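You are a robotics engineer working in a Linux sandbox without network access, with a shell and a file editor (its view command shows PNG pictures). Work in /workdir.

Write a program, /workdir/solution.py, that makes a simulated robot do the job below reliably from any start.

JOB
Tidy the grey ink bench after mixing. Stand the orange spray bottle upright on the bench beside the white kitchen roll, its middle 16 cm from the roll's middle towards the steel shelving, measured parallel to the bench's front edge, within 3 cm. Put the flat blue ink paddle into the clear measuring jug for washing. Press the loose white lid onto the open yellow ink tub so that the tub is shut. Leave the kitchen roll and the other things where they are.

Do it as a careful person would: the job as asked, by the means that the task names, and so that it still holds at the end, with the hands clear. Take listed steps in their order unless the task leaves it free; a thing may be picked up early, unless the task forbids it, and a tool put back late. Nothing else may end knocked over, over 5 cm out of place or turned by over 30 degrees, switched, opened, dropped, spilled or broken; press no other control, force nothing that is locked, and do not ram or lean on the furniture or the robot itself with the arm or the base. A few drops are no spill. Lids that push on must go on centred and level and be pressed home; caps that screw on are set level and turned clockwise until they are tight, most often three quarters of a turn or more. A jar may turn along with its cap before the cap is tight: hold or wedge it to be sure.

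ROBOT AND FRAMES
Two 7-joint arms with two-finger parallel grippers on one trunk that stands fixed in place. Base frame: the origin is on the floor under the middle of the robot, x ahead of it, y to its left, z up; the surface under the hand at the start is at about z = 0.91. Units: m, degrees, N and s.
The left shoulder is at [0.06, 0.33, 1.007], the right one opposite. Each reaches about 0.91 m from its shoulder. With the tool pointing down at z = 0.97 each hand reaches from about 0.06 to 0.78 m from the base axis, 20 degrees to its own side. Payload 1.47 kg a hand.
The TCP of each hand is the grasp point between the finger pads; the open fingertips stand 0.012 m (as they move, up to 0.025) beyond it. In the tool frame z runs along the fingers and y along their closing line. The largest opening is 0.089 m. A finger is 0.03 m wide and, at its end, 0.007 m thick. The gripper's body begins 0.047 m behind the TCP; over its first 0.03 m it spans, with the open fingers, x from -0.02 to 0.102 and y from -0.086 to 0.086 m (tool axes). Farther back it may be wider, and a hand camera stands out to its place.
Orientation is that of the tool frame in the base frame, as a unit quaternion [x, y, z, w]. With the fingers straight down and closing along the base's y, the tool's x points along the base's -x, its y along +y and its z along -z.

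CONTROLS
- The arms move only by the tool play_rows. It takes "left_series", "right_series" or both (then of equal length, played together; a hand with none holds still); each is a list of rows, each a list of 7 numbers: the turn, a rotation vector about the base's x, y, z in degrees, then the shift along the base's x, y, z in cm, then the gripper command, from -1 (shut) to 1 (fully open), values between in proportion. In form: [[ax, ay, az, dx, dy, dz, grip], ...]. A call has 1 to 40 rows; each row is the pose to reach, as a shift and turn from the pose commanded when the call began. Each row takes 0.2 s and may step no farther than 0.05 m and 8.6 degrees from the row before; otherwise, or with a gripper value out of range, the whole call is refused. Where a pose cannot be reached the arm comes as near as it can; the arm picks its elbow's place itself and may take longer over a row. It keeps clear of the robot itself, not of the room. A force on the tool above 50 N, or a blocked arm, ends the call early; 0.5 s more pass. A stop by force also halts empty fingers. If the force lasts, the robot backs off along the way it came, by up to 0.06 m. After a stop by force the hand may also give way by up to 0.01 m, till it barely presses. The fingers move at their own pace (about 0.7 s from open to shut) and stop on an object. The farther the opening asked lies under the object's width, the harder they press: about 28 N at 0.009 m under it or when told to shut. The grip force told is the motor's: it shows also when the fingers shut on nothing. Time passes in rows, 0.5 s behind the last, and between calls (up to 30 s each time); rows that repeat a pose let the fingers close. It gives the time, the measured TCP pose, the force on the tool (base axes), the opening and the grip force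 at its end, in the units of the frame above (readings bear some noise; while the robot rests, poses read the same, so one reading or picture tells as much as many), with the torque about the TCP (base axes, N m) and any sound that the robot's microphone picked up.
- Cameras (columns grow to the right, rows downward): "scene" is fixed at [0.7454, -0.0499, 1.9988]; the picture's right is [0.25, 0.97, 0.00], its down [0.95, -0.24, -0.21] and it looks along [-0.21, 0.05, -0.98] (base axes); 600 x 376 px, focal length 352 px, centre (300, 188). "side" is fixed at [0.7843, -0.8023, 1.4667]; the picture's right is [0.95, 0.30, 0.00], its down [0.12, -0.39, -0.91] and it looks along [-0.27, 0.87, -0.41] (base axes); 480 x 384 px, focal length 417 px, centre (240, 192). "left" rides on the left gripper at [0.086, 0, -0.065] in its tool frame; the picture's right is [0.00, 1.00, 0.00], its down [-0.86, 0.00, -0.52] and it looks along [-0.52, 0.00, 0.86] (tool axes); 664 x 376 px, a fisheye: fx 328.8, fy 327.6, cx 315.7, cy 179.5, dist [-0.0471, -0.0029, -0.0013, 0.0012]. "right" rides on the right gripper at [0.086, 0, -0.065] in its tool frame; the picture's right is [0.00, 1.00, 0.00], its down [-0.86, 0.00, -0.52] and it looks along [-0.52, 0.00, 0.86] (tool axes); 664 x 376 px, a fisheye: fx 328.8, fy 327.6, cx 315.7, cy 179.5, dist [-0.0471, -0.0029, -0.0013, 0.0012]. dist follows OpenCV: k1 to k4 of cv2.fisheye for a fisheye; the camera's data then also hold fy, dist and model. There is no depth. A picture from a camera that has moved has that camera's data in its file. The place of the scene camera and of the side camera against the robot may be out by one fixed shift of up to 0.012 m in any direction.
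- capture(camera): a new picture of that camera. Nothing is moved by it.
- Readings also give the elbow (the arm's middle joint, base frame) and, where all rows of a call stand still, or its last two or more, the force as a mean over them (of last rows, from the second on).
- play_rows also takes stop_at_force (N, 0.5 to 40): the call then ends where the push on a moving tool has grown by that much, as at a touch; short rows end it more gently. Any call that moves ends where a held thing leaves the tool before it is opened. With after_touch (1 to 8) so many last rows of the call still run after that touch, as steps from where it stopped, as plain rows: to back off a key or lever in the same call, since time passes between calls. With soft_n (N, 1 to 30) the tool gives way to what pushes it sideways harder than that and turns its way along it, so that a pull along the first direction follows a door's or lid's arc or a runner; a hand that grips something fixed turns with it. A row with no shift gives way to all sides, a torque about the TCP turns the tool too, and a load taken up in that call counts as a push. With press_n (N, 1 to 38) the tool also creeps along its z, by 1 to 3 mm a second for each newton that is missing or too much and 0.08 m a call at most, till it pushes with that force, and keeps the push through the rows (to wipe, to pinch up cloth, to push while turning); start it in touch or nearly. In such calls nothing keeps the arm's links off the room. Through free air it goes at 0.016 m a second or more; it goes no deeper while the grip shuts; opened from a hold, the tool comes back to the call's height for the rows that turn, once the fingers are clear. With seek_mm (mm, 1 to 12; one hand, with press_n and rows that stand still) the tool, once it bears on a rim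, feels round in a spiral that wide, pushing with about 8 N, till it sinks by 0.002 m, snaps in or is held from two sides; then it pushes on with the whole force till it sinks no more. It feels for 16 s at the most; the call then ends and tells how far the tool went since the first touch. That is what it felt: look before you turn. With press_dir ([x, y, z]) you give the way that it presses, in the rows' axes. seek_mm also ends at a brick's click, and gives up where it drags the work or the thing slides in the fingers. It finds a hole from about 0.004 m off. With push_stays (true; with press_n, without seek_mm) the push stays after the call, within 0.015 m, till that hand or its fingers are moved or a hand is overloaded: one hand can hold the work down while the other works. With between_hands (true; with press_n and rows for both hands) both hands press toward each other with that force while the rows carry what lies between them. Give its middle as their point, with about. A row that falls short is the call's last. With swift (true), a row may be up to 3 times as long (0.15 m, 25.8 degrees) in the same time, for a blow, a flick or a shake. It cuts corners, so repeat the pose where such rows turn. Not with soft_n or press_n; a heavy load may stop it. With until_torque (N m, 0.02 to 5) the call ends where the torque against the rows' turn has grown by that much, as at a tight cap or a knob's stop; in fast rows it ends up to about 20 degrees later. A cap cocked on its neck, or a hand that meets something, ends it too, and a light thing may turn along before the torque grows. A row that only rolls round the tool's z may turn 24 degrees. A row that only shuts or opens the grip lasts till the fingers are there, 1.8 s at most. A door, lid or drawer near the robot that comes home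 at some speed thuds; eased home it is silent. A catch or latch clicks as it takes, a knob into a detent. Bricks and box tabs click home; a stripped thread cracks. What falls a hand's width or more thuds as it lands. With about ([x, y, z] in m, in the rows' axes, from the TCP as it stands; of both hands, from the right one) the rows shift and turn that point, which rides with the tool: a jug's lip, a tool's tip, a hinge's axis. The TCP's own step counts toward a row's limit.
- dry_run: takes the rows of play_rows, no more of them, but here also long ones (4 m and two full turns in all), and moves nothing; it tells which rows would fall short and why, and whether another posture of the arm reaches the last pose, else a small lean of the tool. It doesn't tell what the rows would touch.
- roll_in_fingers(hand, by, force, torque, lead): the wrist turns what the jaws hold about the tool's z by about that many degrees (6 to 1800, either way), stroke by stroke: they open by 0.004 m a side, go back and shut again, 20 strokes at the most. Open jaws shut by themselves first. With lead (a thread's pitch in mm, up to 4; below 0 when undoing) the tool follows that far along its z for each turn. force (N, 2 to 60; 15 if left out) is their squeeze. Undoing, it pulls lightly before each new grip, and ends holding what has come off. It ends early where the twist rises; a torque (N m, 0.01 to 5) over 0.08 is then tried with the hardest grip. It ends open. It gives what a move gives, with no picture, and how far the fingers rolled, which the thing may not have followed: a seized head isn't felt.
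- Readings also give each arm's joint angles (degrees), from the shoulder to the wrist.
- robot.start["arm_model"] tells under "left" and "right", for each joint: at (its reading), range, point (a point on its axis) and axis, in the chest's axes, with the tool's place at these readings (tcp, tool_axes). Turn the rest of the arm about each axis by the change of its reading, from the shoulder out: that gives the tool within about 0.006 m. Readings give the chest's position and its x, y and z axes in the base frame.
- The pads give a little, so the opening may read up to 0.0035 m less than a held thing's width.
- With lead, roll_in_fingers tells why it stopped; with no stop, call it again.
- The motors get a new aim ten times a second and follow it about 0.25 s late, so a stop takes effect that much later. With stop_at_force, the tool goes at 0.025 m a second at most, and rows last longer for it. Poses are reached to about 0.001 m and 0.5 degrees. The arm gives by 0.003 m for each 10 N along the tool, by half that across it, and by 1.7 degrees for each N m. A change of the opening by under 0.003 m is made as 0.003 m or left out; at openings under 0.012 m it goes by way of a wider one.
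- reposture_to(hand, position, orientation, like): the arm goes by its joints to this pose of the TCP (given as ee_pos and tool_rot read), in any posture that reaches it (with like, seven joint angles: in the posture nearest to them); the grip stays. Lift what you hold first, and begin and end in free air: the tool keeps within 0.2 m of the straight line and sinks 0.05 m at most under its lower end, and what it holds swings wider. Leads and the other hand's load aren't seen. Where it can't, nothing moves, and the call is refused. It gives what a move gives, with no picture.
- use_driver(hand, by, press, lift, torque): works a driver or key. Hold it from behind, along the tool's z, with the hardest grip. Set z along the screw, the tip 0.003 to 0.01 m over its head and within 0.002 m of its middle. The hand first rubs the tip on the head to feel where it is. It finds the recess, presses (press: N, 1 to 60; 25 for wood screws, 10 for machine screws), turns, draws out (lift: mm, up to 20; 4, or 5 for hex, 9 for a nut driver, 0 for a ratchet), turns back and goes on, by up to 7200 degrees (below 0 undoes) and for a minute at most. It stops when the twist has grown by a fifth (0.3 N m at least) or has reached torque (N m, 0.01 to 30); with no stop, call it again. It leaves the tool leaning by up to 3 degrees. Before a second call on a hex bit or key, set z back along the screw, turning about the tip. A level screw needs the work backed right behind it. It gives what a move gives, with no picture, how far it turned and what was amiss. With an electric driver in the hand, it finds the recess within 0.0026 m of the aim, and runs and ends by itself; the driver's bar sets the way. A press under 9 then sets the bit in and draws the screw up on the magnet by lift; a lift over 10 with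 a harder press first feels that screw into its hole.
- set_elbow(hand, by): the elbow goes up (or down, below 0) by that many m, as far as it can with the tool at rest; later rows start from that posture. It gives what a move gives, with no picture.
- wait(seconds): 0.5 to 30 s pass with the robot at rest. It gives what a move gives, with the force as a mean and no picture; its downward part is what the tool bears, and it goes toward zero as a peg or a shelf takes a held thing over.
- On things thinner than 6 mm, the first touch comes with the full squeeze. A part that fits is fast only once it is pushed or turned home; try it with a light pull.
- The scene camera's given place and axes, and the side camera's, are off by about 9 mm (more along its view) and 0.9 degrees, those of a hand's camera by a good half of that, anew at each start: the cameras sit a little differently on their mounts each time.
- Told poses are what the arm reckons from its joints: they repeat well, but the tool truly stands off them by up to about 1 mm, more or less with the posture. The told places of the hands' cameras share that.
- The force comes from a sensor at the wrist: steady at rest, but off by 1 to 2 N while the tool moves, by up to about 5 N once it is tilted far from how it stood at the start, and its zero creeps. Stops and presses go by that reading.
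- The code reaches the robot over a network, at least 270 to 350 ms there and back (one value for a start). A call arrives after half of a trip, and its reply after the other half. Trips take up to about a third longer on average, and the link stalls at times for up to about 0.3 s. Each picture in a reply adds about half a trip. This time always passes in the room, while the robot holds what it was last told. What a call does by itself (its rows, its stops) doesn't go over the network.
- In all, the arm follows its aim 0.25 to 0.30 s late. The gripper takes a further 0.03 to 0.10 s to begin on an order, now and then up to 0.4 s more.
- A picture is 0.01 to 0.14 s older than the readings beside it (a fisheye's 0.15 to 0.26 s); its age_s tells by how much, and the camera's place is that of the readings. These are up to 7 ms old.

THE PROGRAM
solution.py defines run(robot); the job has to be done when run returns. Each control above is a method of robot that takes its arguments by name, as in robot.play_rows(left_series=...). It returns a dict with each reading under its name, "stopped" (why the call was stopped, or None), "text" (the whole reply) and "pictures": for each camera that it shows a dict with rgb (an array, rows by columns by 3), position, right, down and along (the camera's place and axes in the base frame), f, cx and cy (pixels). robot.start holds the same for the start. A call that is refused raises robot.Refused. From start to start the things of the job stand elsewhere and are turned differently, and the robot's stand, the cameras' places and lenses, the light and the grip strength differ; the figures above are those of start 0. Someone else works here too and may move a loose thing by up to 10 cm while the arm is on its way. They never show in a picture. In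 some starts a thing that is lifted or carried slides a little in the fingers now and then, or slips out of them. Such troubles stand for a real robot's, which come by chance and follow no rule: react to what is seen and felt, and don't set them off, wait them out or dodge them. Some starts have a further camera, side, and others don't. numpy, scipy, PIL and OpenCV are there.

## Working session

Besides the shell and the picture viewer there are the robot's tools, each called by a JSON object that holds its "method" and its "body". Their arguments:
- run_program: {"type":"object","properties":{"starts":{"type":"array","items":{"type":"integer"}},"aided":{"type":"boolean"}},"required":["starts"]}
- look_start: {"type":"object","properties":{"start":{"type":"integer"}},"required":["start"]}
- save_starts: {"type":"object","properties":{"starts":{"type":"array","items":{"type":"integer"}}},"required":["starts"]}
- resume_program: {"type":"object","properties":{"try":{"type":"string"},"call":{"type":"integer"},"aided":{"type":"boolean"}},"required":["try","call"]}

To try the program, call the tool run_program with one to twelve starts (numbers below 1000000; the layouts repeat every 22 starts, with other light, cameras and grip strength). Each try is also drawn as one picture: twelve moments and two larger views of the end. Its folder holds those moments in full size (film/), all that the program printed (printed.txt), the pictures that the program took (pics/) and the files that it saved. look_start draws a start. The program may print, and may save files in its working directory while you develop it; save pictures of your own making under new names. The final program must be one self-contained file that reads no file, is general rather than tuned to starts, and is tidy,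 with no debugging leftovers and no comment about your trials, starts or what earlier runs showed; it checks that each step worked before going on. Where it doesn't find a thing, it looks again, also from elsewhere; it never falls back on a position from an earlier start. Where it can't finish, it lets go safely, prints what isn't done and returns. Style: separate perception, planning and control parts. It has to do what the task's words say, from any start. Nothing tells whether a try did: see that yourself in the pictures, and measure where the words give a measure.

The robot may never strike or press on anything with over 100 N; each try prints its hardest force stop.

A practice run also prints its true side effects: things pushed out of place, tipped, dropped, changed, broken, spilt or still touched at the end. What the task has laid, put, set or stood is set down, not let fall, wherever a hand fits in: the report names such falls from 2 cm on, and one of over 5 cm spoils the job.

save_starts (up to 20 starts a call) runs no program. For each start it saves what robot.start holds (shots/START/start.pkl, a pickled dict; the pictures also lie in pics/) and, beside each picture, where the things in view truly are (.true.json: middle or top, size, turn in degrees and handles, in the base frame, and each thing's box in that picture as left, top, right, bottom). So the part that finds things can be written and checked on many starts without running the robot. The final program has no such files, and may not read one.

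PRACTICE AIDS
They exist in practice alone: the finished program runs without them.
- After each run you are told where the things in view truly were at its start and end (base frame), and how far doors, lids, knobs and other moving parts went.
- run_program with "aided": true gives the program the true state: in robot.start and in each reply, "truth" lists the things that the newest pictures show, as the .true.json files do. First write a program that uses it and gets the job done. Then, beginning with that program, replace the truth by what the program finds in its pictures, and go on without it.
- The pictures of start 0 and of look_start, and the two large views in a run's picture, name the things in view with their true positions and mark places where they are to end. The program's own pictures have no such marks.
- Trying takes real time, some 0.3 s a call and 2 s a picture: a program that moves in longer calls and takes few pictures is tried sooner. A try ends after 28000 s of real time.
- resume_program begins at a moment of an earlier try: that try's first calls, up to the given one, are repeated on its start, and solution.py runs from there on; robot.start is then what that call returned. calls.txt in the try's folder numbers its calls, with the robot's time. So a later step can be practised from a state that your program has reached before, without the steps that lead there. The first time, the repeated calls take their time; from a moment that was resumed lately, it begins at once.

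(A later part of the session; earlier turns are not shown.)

```bash
cd /workdir; wc -l src/*.py dev/*.py; cat dev/build.sh; cat src/p0_geometry.py
```

```text
   329 src/p0_geometry.py
   195 src/p1a_views.py
   237 src/p1b_find.py
   100 src/p1c_eyes.py
   217 src/p2a_paths.py
   214 src/p2b_places.py
   141 src/p2c_lid.py
   123 src/p3a_state.py
   371 src/p4_job.py
    55 dev/base0.py
    70 dev/cal.py
    37 dev/data.py
    18 dev/det.py
    38 dev/e1.py
    24 dev/e10.py
    27 dev/e2.py
    38 dev/e3.py
    29 dev/e4.py
    28 dev/e5.py
    18 dev/e6.py
    35 dev/e7.py
    17 dev/e8.py
    23 dev/e9.py
    44 dev/geo.py
    12 dev/k0.py
    30 dev/kin1.py
    11 dev/mont.py
    25 dev/ov.py
    28 dev/plan.py
    11 dev/plan2.py
    29 dev/runlib.py
    27 dev/slab.py
    16 dev/summ.py
    10 dev/summ2.py
    30 dev/t.py
   101 dev/tail.py
  2758 total
#!/bin/sh
cd /workdir; cat src/p*.py > solution.py; [ "$1" = final ] || cat dev/tail.py >> solution.py; python -m py_compile solution.py && wc -l solution.py
"""Tidy the ink bench: stand the spray bottle beside the kitchen roll, put the
paddle into the measuring jug and press the lid onto the ink tub.

The file has five parts: geometry, perception, planning, control and the job.
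Lengths are in metres, angles in radians, poses are 4 x 4 matrices in the base
frame, and most functions work on whole arrays of points or poses at once.
"""
import itertools
from contextlib import suppress
from functools import cached_property
from typing import NamedTuple

import cv2
import numpy as np
from scipy.ndimage import map_coordinates
from scipy.optimize import least_squares
from scipy.spatial import ConvexHull
from scipy.spatial.transform import Rotation

# =============================================================================
# Geometry: poses, the shapes of the things and the shape of the robot
# =============================================================================

X, Y, Z = np.eye(3)
DEG = np.pi / 180
HANDS = ("left", "right")
OTHER = {"left": "right", "right": "left"}
SIDE = {"left": 1.0, "right": -1.0}
BENCH = 0.91
OPEN = 0.0887


class Setback(Exception):
    """A step did not go as planned and has to be thought through again."""


def norm(vectors):
    return np.sqrt(np.einsum("...i,...i->...", vectors, vectors))


def unit(vectors):
    vectors = np.asarray(vectors, float)
    return vectors / (norm(vectors)[..., None] + 1e-12)


def rotation(vectors):
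    """Rotation matrices from rotation vectors."""
    vectors = np.asarray(vectors, float)
    matrices = Rotation.from_rotvec(vectors.reshape(-1, 3)).as_matrix()
    return matrices.reshape(vectors.shape + (3,))


def rotation_vector(matrices):
    vectors = Rotation.from_matrix(matrices.reshape(-1, 3, 3)).as_rotvec()
    return vectors.reshape(matrices.shape[:-1])


def about(axis, angles):
    return rotation(np.multiply.outer(angles, axis))


def axes_from(z, x):
    """The frame with this z axis whose x axis lies nearest to the given one."""
    z, x = np.broadcast_arrays(unit(z), np.asarray(x, float))
    y = unit(np.cross(z, x))
    return np.stack([np.cross(y, z), y, z], -1)


def pose(position=(0, 0, 0), axes=np.eye(3)):
    position = np.asarray(position, float)
    count = np.broadcast_shapes(position.shape[:-1], axes.shape[:-2])
    result = np.zeros(count + (4, 4))
    result[..., :3, :3], result[..., :3, 3], result[..., 3, 3] = axes, position, 1
    return result


def place_of(poses):
    return poses[..., :3, 3]


def axes_of(poses):
    return poses[..., :3, :3]


def shifted(poses, by):
    return pose(place_of(poses) + by, axes_of(poses))


def backed(poses, by):
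    """Tool poses drawn back along the fingers."""
    return shifted(poses, -by * poses[..., :3, 2])


def inverse(poses):
    return np.linalg.inv(poses)


def transform(poses, points):
    """Points (..., n, 3) given in the frames of poses (..., 4, 4)."""
    return points @ axes_of(poses).swapaxes(-1, -2) + place_of(poses)[..., None, :]


def seen_from(one_pose, points):
    return (points - place_of(one_pose)) @ axes_of(one_pose)


def on_bench(x, y, yaw=0.0):
    return pose(np.stack(np.broadcast_arrays(x, y, BENCH), -1), about(Z, yaw))


def combine(*sides):
    """Signed distance from the signed distances along perpendicular directions."""
    sides = np.array(np.broadcast_arrays(*sides))
    return np.sqrt((np.maximum(sides, 0) ** 2).sum(0)) + np.minimum(sides.max(0), 0)


def circle(count):
    angles = np.arange(count) * 2 * np.pi / count
    return np.c_[np.cos(angles), np.sin(angles), np.zeros(count)]


def lathed(*levels):
    """Corners of a round or oval piece, from (height, half width[, half depth]) levels."""
    return np.vstack([circle(32) * (level[1], level[-1], 0) + level[0] * Z for level in levels])


def mirrored(*corners):
    """Corners of a piece that is symmetric about its xz plane."""
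    return np.vstack([np.array(corners) * (1, y, 1) for y in (-1, 1)])


def block(xs, half_width, zs):
    return mirrored(*itertools.product(xs, [half_width], zs))


def laid(corners):
    """An upright piece laid down along x."""
    return corners[..., [2, 0, 1]]


class Shape:
    """A union of convex pieces; the plain ones don't have the thing's telling colour."""

    def __init__(self, *coloured, plain=()):
        self.coloured, self.pieces = len(coloured), coloured + plain
        self.planes = [np.unique(ConvexHull(piece).equations.round(6), axis=0)
                       for piece in self.pieces]
        self.corners = np.vstack(self.pieces)
        self.middle = (self.corners.min(0) + self.corners.max(0)) / 2
        self.radius = norm(self.corners - self.middle).max()

    def distance(self, points):
        result = norm(points - self.middle) - self.radius
        near = result < 0.08
        result[near] = np.min([(points[near] @ planes[:, :3].T + planes[:, 3]).max(1)
                               for planes in self.planes], 0)
        return result


# Round things and the brush have their origin on the bench, and the jug's x points
# to its handle. The bottle's x runs from its foot to its head and its y towards the
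# trigger. The paddle's x runs from its middle to the blade and its y across it.

TUB_RADIUS, TUB_HEIGHT, INK_LEVEL = 0.061, 0.107, 0.068
LID_RADIUS, LID_HEIGHT = 0.065, 0.0095
ROLL_RADIUS, ROLL_HEIGHT = 0.056, 0.23
JUG_RADIUS, JUG_HEIGHT, JUG_FLOOR = 0.058, 0.145, 0.006
PADDLE_HALF, HANDLE_WIDTH, BOTTLE_WIDTH, BOTTLE_DEPTH = 0.125, 0.022, 0.083, 0.052

SHAPES = {
    "bottle": Shape(
        laid(lathed((0.0, 0.0385, 0.0235), (0.005, 0.0415, 0.026), (0.078, 0.0415, 0.026),
                    (0.09, 0.039, 0.025), (0.112, 0.0295, 0.021), (0.144, 0.014, 0.014))),
        laid(lathed((0.14, 0.014), (0.17, 0.014))),
        laid(lathed((0.167, 0.017), (0.19, 0.017))),
        laid(block((0.037, 0.044), 0.007, (0.155, 0.195))),
        laid(block((0.046, 0.058), 0.009, (0.2, 0.22))),
        plain=(laid(block((-0.042, 0.046), 0.015, (0.19, 0.225))),)),
    "paddle": Shape(
        block((-PADDLE_HALF, 0.04), 0.011, (-0.005, 0.005)),
        mirrored(*[(x, y, z) for x, y in ((0.04, 0.011), (0.06, 0.022), (PADDLE_HALF, 0.022))
                   for z in (-0.002, 0.002)])),
    "brush": Shape(
        mirrored(*[(x, y, z) for x, y in ((-0.08, 0.028), (0.045, 0.031), (0.081, 0.004))
                   for z in (0.018, 0.038)]),
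        mirrored((-0.076, 0.015, 0.04), (-0.068, 0.015, 0.074), (-0.055, 0.009, 0.084),
                 (0.036, 0.009, 0.084), (0.05, 0.015, 0.072), (0.064, 0.015, 0.04)),
        plain=(block((-0.075, 0.06), 0.028, (0.0, 0.02)),)),
    "jug": Shape(
        lathed((0.0, 0.051), (JUG_HEIGHT, JUG_RADIUS + 0.002)),
        block((-0.072, 0.102), 0.014, (0.12, JUG_HEIGHT)),
        block((0.08, 0.102), 0.014, (0.04, JUG_HEIGHT))),
    "tub": Shape(lathed((0.0, 0.055), (TUB_HEIGHT, TUB_RADIUS))),
    "lid": Shape(lathed((0.0, LID_RADIUS), (LID_HEIGHT, LID_RADIUS))),
    "roll": Shape(lathed((0.0, ROLL_RADIUS), (ROLL_HEIGHT, ROLL_RADIUS))),
}

# Balls (x, y, z, radius) that cover what a hand may carry.
LOAD_BALLS = {
    "bottle": np.array(
        [(x, y, 0, 0.028) for x in (0.02, 0.05, 0.08) for y in (-0.016, 0.016)]
        + [(0.12, 0, 0, 0.026), (0.16, 0, 0, 0.02), (0.165, 0.042, 0, 0.013)]
        + [(0.207, y, 0, 0.021) for y in (-0.026, 0.008, 0.042)]),
    "paddle": np.array(
        [(x, 0, 0, 0.012) for x in np.arange(-0.115, 0.06, 0.03)]
        + [(x, y, 0, 0.012) for x in (0.08, 0.115) for y in (-0.012, 0.012)]),
    "lid": np.c_[circle(20) * (LID_RADIUS - 0.005) + 0.005 * Z, np.full(20, 0.006)],
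}

# Balls (joint, x, y, z, radius) round the right arm's links; the left mirrors them.
LINK_BALLS = np.array([
    (0, 0, 0, -0.1, 0.06), (0, 0, 0, 0, 0.065),
    (1, 0, 0.09, 0, 0.06), (1, 0, 0.09, 0.08, 0.06), (1, 0, 0, 0.12, 0.06),
    (1, 0, 0, 0.2, 0.06), (2, 0, 0, -0.04, 0.06), (2, 0.0525, 0, 0, 0.065),
    (3, 0, -0.07, 0, 0.06), (3, -0.04, -0.07, 0.07, 0.06), (3, -0.0775, 0, 0.1, 0.055),
    (3, -0.0775, 0, 0.16, 0.055), (4, 0, -0.025, -0.135, 0.05), (4, 0, -0.055, -0.07, 0.045),
    (4, 0, -0.05, 0, 0.05), (5, 0, 0.005, 0, 0.055), (5, -0.076, 0, -0.012, 0.05),
    (5, -0.076, 0, 0.045, 0.05)])
FINGER_BALLS = 12
CAMERA_IN_TOOL = pose((0.086, 0, -0.065), axes_from((-0.52, 0, 0.86), Y))


def fingertip_reach(opening):
    """How far the fingertips stand beyond the TCP."""
    return np.interp(opening, (0, 0.022, 0.045, 0.067, OPEN),
                     (0.0246, 0.0256, 0.024, 0.020, 0.0125))


def hand_balls(opening):
    """Balls round the gripper in the tool frame, those of the fingers first."""
    tip, half = fingertip_reach(opening), opening / 2
    balls = [(x * (0.015 - radius), y * (half + radius), tip - back, radius)
             for back, radius in ((0.004, 0.004), (0.02, 0.008), (0.04, 0.01))
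             for x in (-1, 1) for y in (-1, 1)]
    for y in (-1, 1):
        balls += [(0, y * (half + 0.018), tip - 0.056, 0.017),               # knuckles
                  (0, y * (0.047 + 0.62 * half), tip - 0.078, 0.016),
                  (-0.012, y * 0.014, -0.057, 0.011), (0.012, y * 0.014, -0.057, 0.011),
                  (0, y * 0.028, -0.075, 0.027), (0, y * 0.024, -0.11, 0.033),  # body
                  (0, y * 0.018, -0.15, 0.042),
                  (-0.049, y * 0.009, -0.092, 0.012), (-0.049, y * 0.009, -0.114, 0.012)]
    balls += [(0.09, 0, -0.078, 0.026), (0.064, 0, -0.115, 0.026)]           # camera
    return np.array(balls)


class Arm:
    """Kinematics of one arm, for many postures at once."""

    def __init__(self, hand, start):
        model = start["arm_model"][hand]
        chest = pose(start["chest position"], np.array(start["chest axes"]).T)
        points = transform(chest, np.array(model["point"] + [model["tcp"]]))
        axes = unit(model["axis"]) @ axes_of(chest).T
        tool = axes_of(chest) @ np.array(model["tool_axes"]).T
        for i, reading in enumerate(model["at"]):
            undo = rotation(-axes[i] * reading * DEG)
            points[i + 1:] = (points[i + 1:] - points[i]) @ undo.T + points[i]
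            axes[i + 1:] = axes[i + 1:] @ undo.T
            tool = undo @ tool
        self.shoulder, self.links, self.axes = points[0], np.diff(points, axis=0), axes
        self.tool = axes_from(tool[:, 2], tool[:, 0])
        self.cross = np.cross(np.eye(3), axes[:, None])
        self.limits = np.array(model["range"]).T * DEG
        self.link_balls = LINK_BALLS * (1, 1, -SIDE[hand], 1, 1)

    def frames(self, joints):
        """Places (n, 8, 3) and axes (n, 8, 3, 3) of the seven joints and the tool."""
        sin, cos = np.sin(joints)[..., None, None], np.cos(joints)[..., None, None]
        turns = np.eye(3) + sin * self.cross + (1 - cos) * (self.cross @ self.cross)
        places, axes = [np.tile(self.shoulder, (len(joints), 1))], [turns[:, 0]]
        for i in range(7):
            places.append(places[-1] + axes[-1] @ self.links[i])
            axes.append(axes[-1] @ (turns[:, i + 1] if i < 6 else self.tool))
        return np.stack(places, 1), np.stack(axes, 1)

    def follow(self, joints, paths):
        """Joints (n, k, 7) with which the controller would track tool paths
        (n, k, 4, 4), moving them as little as it can, and by how much it misses."""
        joints = np.broadcast_to(joints, (len(paths), 7))
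        postures, misses = [], []
        for targets in paths.swapaxes(0, 1):
            for _ in range(3):
                places, axes = self.frames(joints)
                turn = np.cross(axes[:, 7], axes_of(targets), axis=1).sum(2) / 2
                error = np.hstack([place_of(targets) - places[:, 7], 0.25 * turn])
                spin = np.einsum("nijk,ik->nij", axes[:, :7], self.axes)
                sweep = np.cross(spin, places[:, 7:] - places[:, :7])
                jacobian = np.concatenate([sweep, 0.25 * spin], 2)
                gram = jacobian.swapaxes(1, 2) @ jacobian + 2e-5 * np.eye(6)
                step = (jacobian @ np.linalg.solve(gram, error[..., None]))[..., 0]
                joints = joints + step / np.maximum(1, norm(step) / 0.5)[:, None]
            postures.append(joints)
            misses.append(norm(error))
        return np.stack(postures, 1), np.stack(misses, 1)

    def balls(self, joints, opening):
        """Centres (n, m, 3) and radii (m) of the balls round the hand, then the arm."""
        places, axes = self.frames(joints)
        hand = hand_balls(opening)
        balls = np.vstack([hand, self.link_balls[:, 1:]])
        link = np.r_[np.full(len(hand), 7), self.link_balls[:, 0]].astype(int)
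        offsets = np.einsum("nmij,mj->nmi", axes[:, link], balls[:, :3])
        return places[:, link] + offsets, balls[:, 3]


class Scene:
    """What is known of the bench and of the things on it."""

    def __init__(self):
        self.things = {}
        self.front = self.wall = self.end = None

    def distance(self, points, skip=()):
        """How far points are from the furniture and the things, the bench top apart."""
        x, y, z = np.moveaxis(points, -1, 0)
        if self.front is None:
            return np.minimum(combine(0.2 - x, z - BENCH - ROLL_HEIGHT - 0.03), 0.82 - x)
        shelving = combine(self.front + 0.15 - x, y - self.end)
        sundries = combine(self.front - x, y - self.end - 0.27, z - BENCH - 0.095)
        result = np.minimum(self.wall - x, np.minimum(shelving, sundries))
        for name, where in self.things.items():
            if name not in skip:
                result = np.minimum(result, SHAPES[name].distance(seen_from(where, points)))
        return result

    def inset(self, points):
        """How far inside the bench's outline points lie, seen from above."""
        x, y = points[..., 0], points[..., 1]
        return np.minimum(np.minimum(x - self.front, self.wall - x), y - self.end)
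```

```bash
cd /workdir; cat src/p1a_views.py src/p1b_find.py
```

```text
# =============================================================================
# Perception: cameras, their calibration, and finding the bench and the things
# =============================================================================

SEARCH_AREA = ((0.18, 1.06), (-0.72, 0.80))


def grid(area, cell, z):
    xs, ys = (np.arange(low, high, cell) for low, high in area)
    return np.stack(np.broadcast_arrays(xs[:, None], ys[None, :], z), -1)


def around(place, reach):
    return tuple((place[i] - reach, place[i] + reach) for i in range(2))


def sample(image, pixels):
    """Image values at pixel positions of any array shape; zero outside the image."""
    flat = pixels.reshape(-1, 2).astype(np.float32)
    sheet = np.resize(flat, (len(flat) // 512 + 1, 512, 2))
    values = cv2.remap(image, sheet, None, cv2.INTER_LINEAR)
    return values.reshape((-1,) + image.shape[2:])[:len(flat)].reshape(
        pixels.shape[:-1] + image.shape[2:])


def sample_finely(image, pixels):
    """Like sample, for few pixels of a plain image, and smooth enough to fit with."""
    return map_coordinates(image, pixels.T[::-1], output=float, order=1, mode="nearest")


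def vertex(before, peak, after):
    """Where a parabola through three equally spaced values peaks, in steps."""
    return 0.5 * (before - after) / min(before - 2 * peak + after, -1e-9)


class View:
    """One picture, with its camera's model and a mask of where the robot is in the way."""

    def __init__(self, camera, picture, robot_balls, mount=np.eye(4)):
        self.camera, self.rgb = camera, np.ascontiguousarray(picture["rgb"][..., :3])
        self.told = pose(picture["position"], axes_from(picture["along"], picture["right"]))
        self.pose = self.told @ mount
        self.focal = np.array([picture["f"], picture.get("fy", picture["f"])])
        self.centre = np.array([picture["cx"], picture["cy"]])
        self.fisheye = picture["dist"] if picture.get("model") == "fisheye" else None
        self.clear = self.mask(*robot_balls)
        self.outlines = {}

    def project(self, points):
        local = seen_from(self.pose, points)
        if self.fisheye is None:
            return local[..., :2] / np.maximum(local[..., 2:], 1e-3) * self.focal + self.centre
        off_axis = norm(local[..., :2]) + 1e-9
        angle = np.minimum(np.arctan2(off_axis, local[..., 2]), 1.5)
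        bent = angle * np.polyval([*self.fisheye[::-1], 1.0], angle * angle)
        return local[..., :2] * (bent / off_axis)[..., None] * self.focal + self.centre

    def pixel_size(self, points):
        return norm(points - place_of(self.pose)) / self.focal[0]

    def mask(self, centres, radii):
        clear = np.zeros(self.rgb.shape[:2], np.float32)
        clear[2:-2, 2:-2] = 1
        if self.fisheye is not None:
            pixels = np.moveaxis(np.indices(clear.shape)[::-1], 0, -1)
            clear[norm((pixels - self.centre) / self.focal) > 0.97] = 0
        for centre, radius in zip(centres, radii + (0.005 if self.camera in HANDS else 0.015)):
            line_of_sight = centre - place_of(self.pose)
            if line_of_sight @ self.pose[:3, 2] > radius:
                disc = pose(centre, axes_from(line_of_sight, self.pose[:3, 0]))
                corners = self.project(transform(disc, circle(16) * radius))
                cv2.fillPoly(clear, [np.int32(corners.clip(-5000, 5000))], 0)
        return clear

    def hide(self, shape, where):
        """Mask out what lies behind a thing."""
        for piece in shape.pieces:
            corners = np.int32(self.project(transform(where, piece)).clip(-5000, 5000))
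            cv2.fillConvexPoly(self.clear, cv2.convexHull(corners), 0)
            cv2.polylines(self.clear, [cv2.convexHull(corners)], True, 0, 7)

    def sees(self, points):
        return sample(self.clear, self.project(points)) > 0.99

    @cached_property
    def colours(self):
        """The picture, smoothed a little and balanced so that the bench is grey."""
        image = cv2.GaussianBlur(self.rgb.astype(np.float32), (0, 0), 0.6) + 4
        pixels = image[::4, ::4][self.clear[::4, ::4] > 0]
        dull = pixels[(np.ptp(pixels, axis=1) < 0.3 * pixels.max(1)) & (pixels.max(1) < 245)]
        if len(dull) > 100:
            image /= np.median(dull / dull.mean(1, keepdims=True), axis=0)
        return image

    @cached_property
    def edges(self):
        """Edge strength (0 to 1) times the cosine and sine of twice the gradient's angle."""
        level = cv2.GaussianBlur(np.log(self.colours + 20), (0, 0), 0.7)
        dx, dy = (cv2.Sobel(level, cv2.CV_32F, i, 1 - i, scale=1 / 8) for i in (1, 0))
        tensor = np.dstack([(dx * dx - dy * dy).sum(2), (2 * dx * dy).sum(2)])
        strength = norm(tensor)
        noise = np.median(strength[self.clear > 0]) if self.clear.any() else 1.0
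        return tensor * (self.clear / (strength + 3 * noise + 1e-9))[..., None]

    def outline(self, colour):
        """Signed distance in pixels to the border of the patches of a colour."""
        if colour not in self.outlines:
            patches = COLOURS[colour](*np.moveaxis(self.colours, -1, 0)).astype(np.uint8)
            borders, _ = cv2.findContours(patches, cv2.RETR_EXTERNAL, cv2.CHAIN_APPROX_SIMPLE)
            cv2.drawContours(patches, borders, -1, 1, cv2.FILLED)
            outside, inside = (cv2.distanceTransform(image, cv2.DIST_L2, 5).clip(0, 200)
                               for image in (1 - patches, patches))
            self.outlines[colour] = np.where(patches, 0.5 - inside, outside - 0.5)
        return self.outlines[colour]


COLOURS = {
    "orange": lambda r, g, b: (r - b > 0.5 * r) & (g < 0.72 * r) & (g - b > 0.13 * r) & (r > 50),
    "yellow": lambda r, g, b: (r - b > 0.55 * r) & (g > 0.68 * r) & (r > 70),
    "blue": lambda r, g, b: (b - r > 0.26 * b) & (b - g > 0.15 * b) & (b > 35),
}


# ----- Calibration: the paint flecks on the bench must coincide in all views -----

def fleck_map(view, cell):
    """The bench's texture as seen from above, where it is usable, and its corners."""
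    points = grid(SEARCH_AREA, cell, BENCH)
    pixels = view.project(points)
    texture = np.log(cv2.GaussianBlur(sample(view.colours, pixels), (0, 0), 0.7) + 10)
    texture -= cv2.GaussianBlur(texture, (0, 0), 0.01 / cell)
    offsets = points - place_of(view.pose)
    sharp = view.pixel_size(points) * norm(offsets) / -offsets[..., 2] < 0.006
    usable = np.uint8(sharp & (sample(view.clear, pixels) > 0.99))
    usable = cv2.erode(usable, np.ones((int(0.04 / cell),) * 2), borderValue=0)
    corners = cv2.goodFeaturesToTrack(norm(texture), 140, 0.02, 0.021 / cell, mask=usable,
                                      blockSize=int(0.011 / cell))
    return texture, usable, [] if corners is None else corners[:, 0, ::-1].astype(int)


def match_flecks(views, cell, reach):
    """Pairs of view numbers, and the two places on the bench where they see one fleck."""
    maps = [fleck_map(view, cell) for view in views]
    half, pairs, spots = int(0.017 / cell), [], []
    for a, b in itertools.combinations(range(len(views)), 2):
        (texture, _, corners), (other, usable, _) = maps[a], maps[b]
        for i, j in corners:
            wide = half + reach
            if not usable[i, j] or min(i, j, *np.subtract(usable.shape, (i + 1, j + 1))) < wide:
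                continue
            fit = cv2.matchTemplate(other[i - wide:i + wide + 1, j - wide:j + wide + 1],
                                    texture[i - half:i + half + 1, j - half:j + half + 1],
                                    cv2.TM_CCOEFF_NORMED)
            m, n = np.unravel_index(fit.argmax(), fit.shape)
            if fit[m, n] > 0.8 and 0 < min(m, n) and max(m, n) < 2 * reach:
                pairs.append((a, b))
                spots.append([(i, j), (i + m - reach + vertex(*fit[m - 1:m + 2, n]),
                                       j + n - reach + vertex(*fit[m, n - 1:n + 2]))])
    spots = np.reshape(spots, (-1, 2, 2)) * cell + np.array(SEARCH_AREA)[:, 0]
    return np.reshape(pairs, (-1, 2)).astype(int), np.insert(spots, 2, BENCH, axis=2)


def calibrate(views):
    """How each camera really sits on its mount. The views are corrected in place."""
    cameras = sorted({view.camera for view in views})
    which = [cameras.index(view.camera) for view in views]
    told = np.array([view.told for view in views])
    spread = np.array([[0.004] * 3 + [0.007] * 3 if camera in HANDS
                       else [0.012] * 3 + [0.014] * 3 for camera in cameras])

    def mounts(values):
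        values = values.reshape(-1, 6) * spread
        return pose(values[:, :3], rotation(values[:, 3:]))

    def mismatch(values, pairs, rays, noise):
        poses = (told @ mounts(values)[which])[pairs]
        rays = np.einsum("nkij,nkj->nki", axes_of(poses), rays)
        hits = place_of(poses) + rays * (BENCH - poses[..., 2, 3:]) / rays[..., 2:]
        return np.r_[((hits[:, 0] - hits[:, 1])[:, :2] / noise[:, None]).ravel(), values]

    values = np.zeros(spread.size)
    for cell, reach, scales in ((0.003, 14, (10, 3, 1.5)), (0.0015, 4, (1.5, 0.7))):
        pairs, spots = match_flecks(views, cell, reach)
        poses = np.array([view.pose for view in views])[pairs]
        offsets = spots - place_of(poses)
        rays = np.einsum("nkji,nkj->nki", axes_of(poses), offsets)
        noise = 0.0004 + 0.0009 * norm(norm(offsets) ** 2 / offsets[..., 2])
        for scale in scales:
            values = least_squares(mismatch, values, loss="cauchy", f_scale=scale, max_nfev=15,
                                   args=(pairs, rays, noise)).x
        for view, mount in zip(views, mounts(values)[which]):
            view.pose = view.told @ mount
    return dict(zip(cameras, mounts(values)))


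# ----- Round things and the bench, found by edges that agree between the views -----

RINGS = {  # radius and height of each circular edge
    "tub": ((0.0605, 0.108),),
    "lid": ((0.0635, 0.009),),
    "roll": ((0.0555, 0.229), (0.0205, 0.229)),
    "jug": ((0.0595, 0.146), (0.051, 0.045), (0.0515, 0.01)),
}
JUG_HANDLE = mirrored((0.064, 0.01, 0.1345), (0.095, 0.01, 0.1345),   # ends of its edges
                      (0.094, 0.0105, 0.06), (0.094, 0.0105, 0.125),
                      (0.0965, 0.0, 0.125), (0.0965, 0.009, 0.125)).reshape(-1, 2, 3)


def as_complex(pairs):
    return pairs[..., 0] + 1j * pairs[..., 1]


def edge_map(views, points):
    """The views' edges laid onto a level grid of points, as complex numbers with
    twice the gradient's angle, and how many views see each point."""
    total, seen = 0, 0
    for view in views:
        pixels = view.project(points)
        edges = as_complex(sample(view.edges, pixels))
        along_x, along_y = np.gradient(as_complex(pixels), axis=(0, 1))
        gradient = np.sqrt(edges).conj()
        laid = ((along_x * gradient).real + 1j * (along_y * gradient).real) ** 2
        total = total + laid * (np.abs(edges) / (np.abs(laid) + 1e-9))
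        seen = seen + sample(view.clear, pixels)
    return total, seen


def edge_support(views, points, tangents):
    """Mean agreement (-1 to 1) of the views' edges with curves through points (..., n, 3)."""
    total, seen = 0, 0
    for view in views:
        pixels = view.project(points)
        heading = as_complex(view.project(points + 0.001 * tangents) - pixels) ** 2
        edges = as_complex(sample(view.edges, pixels))
        weight = np.minimum(0.001 / view.pixel_size(points), 1.5)
        total = total - (weight * (edges * heading.conj()).real / (np.abs(heading) + 1e-9)).mean(-1)
        seen = seen + (weight * sample(view.clear, pixels)).mean(-1)
    return total / (seen + 0.15)


def ring_map(views, rings, area, cell=0.003):
    """How well rings agree with the views, for each place on the bench in an area."""
    score = 0
    for radius, height in rings:
        edges, seen = edge_map(views, grid(area, cell, BENCH + height))
        steps = np.arange(-int(radius / cell) - 2, int(radius / cell) + 3) * cell
        offsets = steps[:, None] + 1j * steps
        band = np.maximum(1 - np.abs(np.abs(offsets) - radius) / cell, 0)
        kernel = np.exp(2j * np.angle(offsets)) * band / band.sum()
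        support, seen, across = (
            cv2.filter2D(np.float32(image), -1, weights, borderType=cv2.BORDER_CONSTANT)
            for image, weights in ((edges.real, kernel.real), (seen, np.abs(kernel)),
                                   (edges.imag, kernel.imag)))
        score = score + (support + across) / np.sqrt((seen + 0.5) * len(views))
    return score / len(rings)


def fit_rings(views, rings, guess, reach=0.006):
    """The pose near a guess at which rings agree best with the views, and how well."""
    spokes = circle(60)
    points = np.vstack([spokes * radius + height * Z for radius, height in rings])
    tangents = np.tile(np.cross(Z, spokes), (len(rings), 1))
    place = place_of(guess)
    for step in (reach / 4, reach / 12, 0.00015):
        tried = place + grid(around((0, 0), 4.5 * step), step, 0.0).reshape(-1, 3) + (X + Y) * step / 2
        support = edge_support(views, tried[:, None] + points, tangents)
        place = tried[support.argmax()]
    return pose(place, axes_of(guess)), support.max()


def find_round(views, name, scene, area=SEARCH_AREA):
    """The pose of a round thing that stands on the bench, and how well it is seen."""
    places = grid(area, 0.003, BENCH)
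    area = tuple((low - 0.075, high + 0.075) for low, high in area)
    score = ring_map(views, RINGS[name], area)[25:25 + places.shape[0], 25:25 + places.shape[1]]
    if name == "tub":
        score *= colour_votes(views, "yellow", places + INK_LEVEL * Z) > 0.3
    room = scene.distance(places + 0.005 * Z, skip=(name,))
    score *= (room > 0.03) & (scene.inset(places) > 0.02)
    best = places.reshape(-1, 3)[score.argmax()]
    found, support = fit_rings(views, RINGS[name], pose(best))
    return (turn_jug(views, found) if name == "jug" else found), support


def turn_jug(views, jug):
    """The jug's pose, turned so that its handle matches the views."""
    starts, ends = JUG_HANDLE.swapaxes(0, 1)
    points = np.linspace(starts, ends, 10).reshape(-1, 3)
    tangents = np.tile(unit(ends - starts), (10, 1))
    poses = pose(place_of(jug), about(Z, np.arange(0, 360, 1.5) * DEG))
    support = edge_support(views, transform(poses, points),
                           tangents @ axes_of(poses).swapaxes(1, 2))
    return poses[support.argmax()]


def find_bench(views):
    """The bench's front edge and wall (x) and its end at the shelving (y)."""
    points = grid(SEARCH_AREA, 0.003, BENCH)
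    edges, seen = edge_map(views, points)
    across = edges.real / (seen + 2)
    xs, ys = points[:, 0, 0], points[0, :, 1]
    along_y = across[:, np.abs(ys) < 0.45].mean(1)
    front, wall = (xs[np.argmax(along_y * side)] for side in (xs < 0.5, xs > 0.75))
    along_x = -across[(xs > front) & (xs < wall)].mean(0)
    return front, wall, ys[np.argmax(along_x * (ys < -0.4))]


# ----- Coloured things, found by their outlines -----

COLOUR_OF = {"bottle": "orange", "paddle": "blue", "brush": "blue"}


def colour_votes(views, colour, points):
    """The share of the views that show a colour where points lie."""
    votes, seen = 0, 0.5
    for view in views:
        pixels = view.project(points)
        clear = sample(view.clear, pixels)
        depth = -sample(view.outline(colour), pixels) * view.pixel_size(points)
        votes, seen = votes + clear * np.clip(0.5 + depth / 0.006, 0, 1), seen + clear
    return votes / seen


def rim_points(view, shape, where):
    """Points of a shape, in its own frame, that form its coloured outline in a view."""
    eye, loops, rims = seen_from(where, place_of(view.pose)), [], []
    for piece in shape.pieces:
        rays = (piece - eye) @ axes_from(piece.mean(0) - eye, (1, 2, 3))
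        if rays[:, 2].min() < 0.002:
            return np.zeros((0, 3))
        hull = ConvexHull(rays[:, :2] / rays[:, 2:]).vertices
        loops.append(piece[np.r_[hull, hull[0]]])
    cones = [unit(np.cross(loop[1:] - eye, loop[:-1] - eye)) for loop in loops]
    for loop, own in zip(loops[:shape.coloured], cones):
        run = np.r_[0, norm(np.diff(loop, axis=0)).cumsum()]
        rim = np.array([np.interp(np.arange(0, run[-1], 0.004), run, part) for part in loop.T]).T
        for cone in cones:
            if cone is not own:
                rim = rim[(unit(rim - eye) @ cone.T).max(1) > 0.002]
        rims.append(rim)
    rim = np.vstack(rims)
    return rim[view.sees(transform(where, rim))]


def fit_outline(views, name, guess, freedom=(0.03, 0.5), witnesses=2):
    """The pose near a guess whose outline matches the views best, and the share of
    that outline which the views confirm; it is None where fewer of them than the
    witnesses wanted show the place. Freedom is how far the guess may be off in
    place and in angle, for all axes or for each of the thing's own."""
    shape, where = SHAPES[name], guess
    spread = np.concatenate([np.broadcast_to(part, 3) for part in freedom])

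    def varied(values):
        return nudged(guess, shape, values[:3], values[3:])

    def misses(where, rims):
        return np.concatenate([
            sample_finely(view.outline(COLOUR_OF[name]), view.project(transform(where, rim)))
            * view.pixel_size(place_of(where)) for view, rim in zip(views, rims)])

    def residuals(values, rims, noise):
        return np.r_[misses(varied(values * spread), rims) / noise, values]

    values = np.zeros(6)
    for scale in (0.008, 0.003, 0.001):
        rims = [rim_points(view, shape, where) for view in views]
        sizes = np.repeat([view.pixel_size(place_of(where)) for view in views],
                          [len(rim) for rim in rims])
        if sum(len(rim) >= 30 for rim in rims) < witnesses:
            return guess, None
        values = least_squares(residuals, values, loss="arctan", f_scale=0.5, max_nfev=15,
                               args=(rims, 3 * np.hypot(scale, sizes))).x
        where = varied(values * spread)
    confirmed = np.abs(misses(where, rims)) < 0.0012 + sizes
    return where, np.average(confirmed, weights=1 / sizes)


def nudged(poses, shape, shifts, turns):
    """Poses shifted along a thing's own axes and turned about its middle."""
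    return poses @ pose(shape.middle + shifts, rotation(turns)) @ pose(-shape.middle)


def probes(shape, random):
    """Points inside a thing's coloured part, and points just beside it."""
    points = random.uniform(shape.corners.min(0) - 0.02, shape.corners.max(0) + 0.02, (6000, 3))
    depth = Shape(*shape.pieces[:shape.coloured]).distance(points)
    beside = (np.abs(depth - 0.014) < 0.006) & (np.abs(points[:, 2] - shape.middle[2]) < 0.008)
    return points[depth < 0][:40], points[beside][:40]


def rough_poses(views, name, cells, random):
    """A few distinct poses at which a thing fills cells of its colour, the best first."""
    shape, colour = SHAPES[name], COLOUR_OF[name]
    inside, beside = probes(shape, random)

    def merit(poses):
        return (colour_votes(views, colour, transform(poses, inside)).mean(-1)
                - 0.7 * colour_votes(views, colour, transform(poses, beside)).mean(-1))

    first, second = cells[random.integers(len(cells), size=(2, 40000))]
    keep = np.argsort(np.abs(norm(second - first) / shape.radius - 0.9) > 0.6, kind="stable")[:1500]
    length = unit((second - first)[keep] * (1, 1, name != "brush") + 1e-6 * X)
    width = np.cross(Z, length) + random.normal(size=length.shape) * np.abs(length[:, 2:])
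    poses = pose((first + second)[keep] / 2, laid(axes_from(length, width))) @ pose(-shape.middle)
    poses = poses[np.argsort(-merit(poses))[:60]]
    for size in (0.014, 0.009, 0.005):
        shifts, turns = random.normal(0, size, (2, 16, len(poses), 3))
        tried = np.concatenate([poses[None], nudged(poses, shape, shifts, 12 * turns)])
        poses = tried[merit(tried).argmax(0), np.arange(len(poses))]
    chosen = []
    for where in poses[np.argsort(-merit(poses))]:
        if all(norm(place_of(where - other)) > 0.025 or where[:3, 0] @ other[:3, 0] < 0.9
               for other in chosen):
            chosen.append(where)
    return chosen[:5]


def find_coloured(views, name, scene, random):
    """The pose of a coloured thing anywhere over the bench, and how well it is seen."""
    cells = np.vstack([grid(SEARCH_AREA, 0.011, BENCH + height).reshape(-1, 3)
                       for height in np.arange(0.006, 0.25, 0.02)])
    cells = cells[scene.inset(cells) > -0.02]
    cells = cells[colour_votes(views, COLOUR_OF[name], cells) > 0.55]
    if len(cells) < 3:
        return pose(), 0.0
    turns = {"bottle": X, "paddle": Z, "brush": Z}[name] * [[0], [np.pi]]
    fits = [fit_outline(views, name, nudged(where, SHAPES[name], 0, turn))
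            for where in rough_poses(views, name, cells, random) for turn in turns]
    found, share = fit_outline(views, name, max(fits, key=lambda fit: fit[1] or 0.0)[0])
    return found, share or 0.0
```

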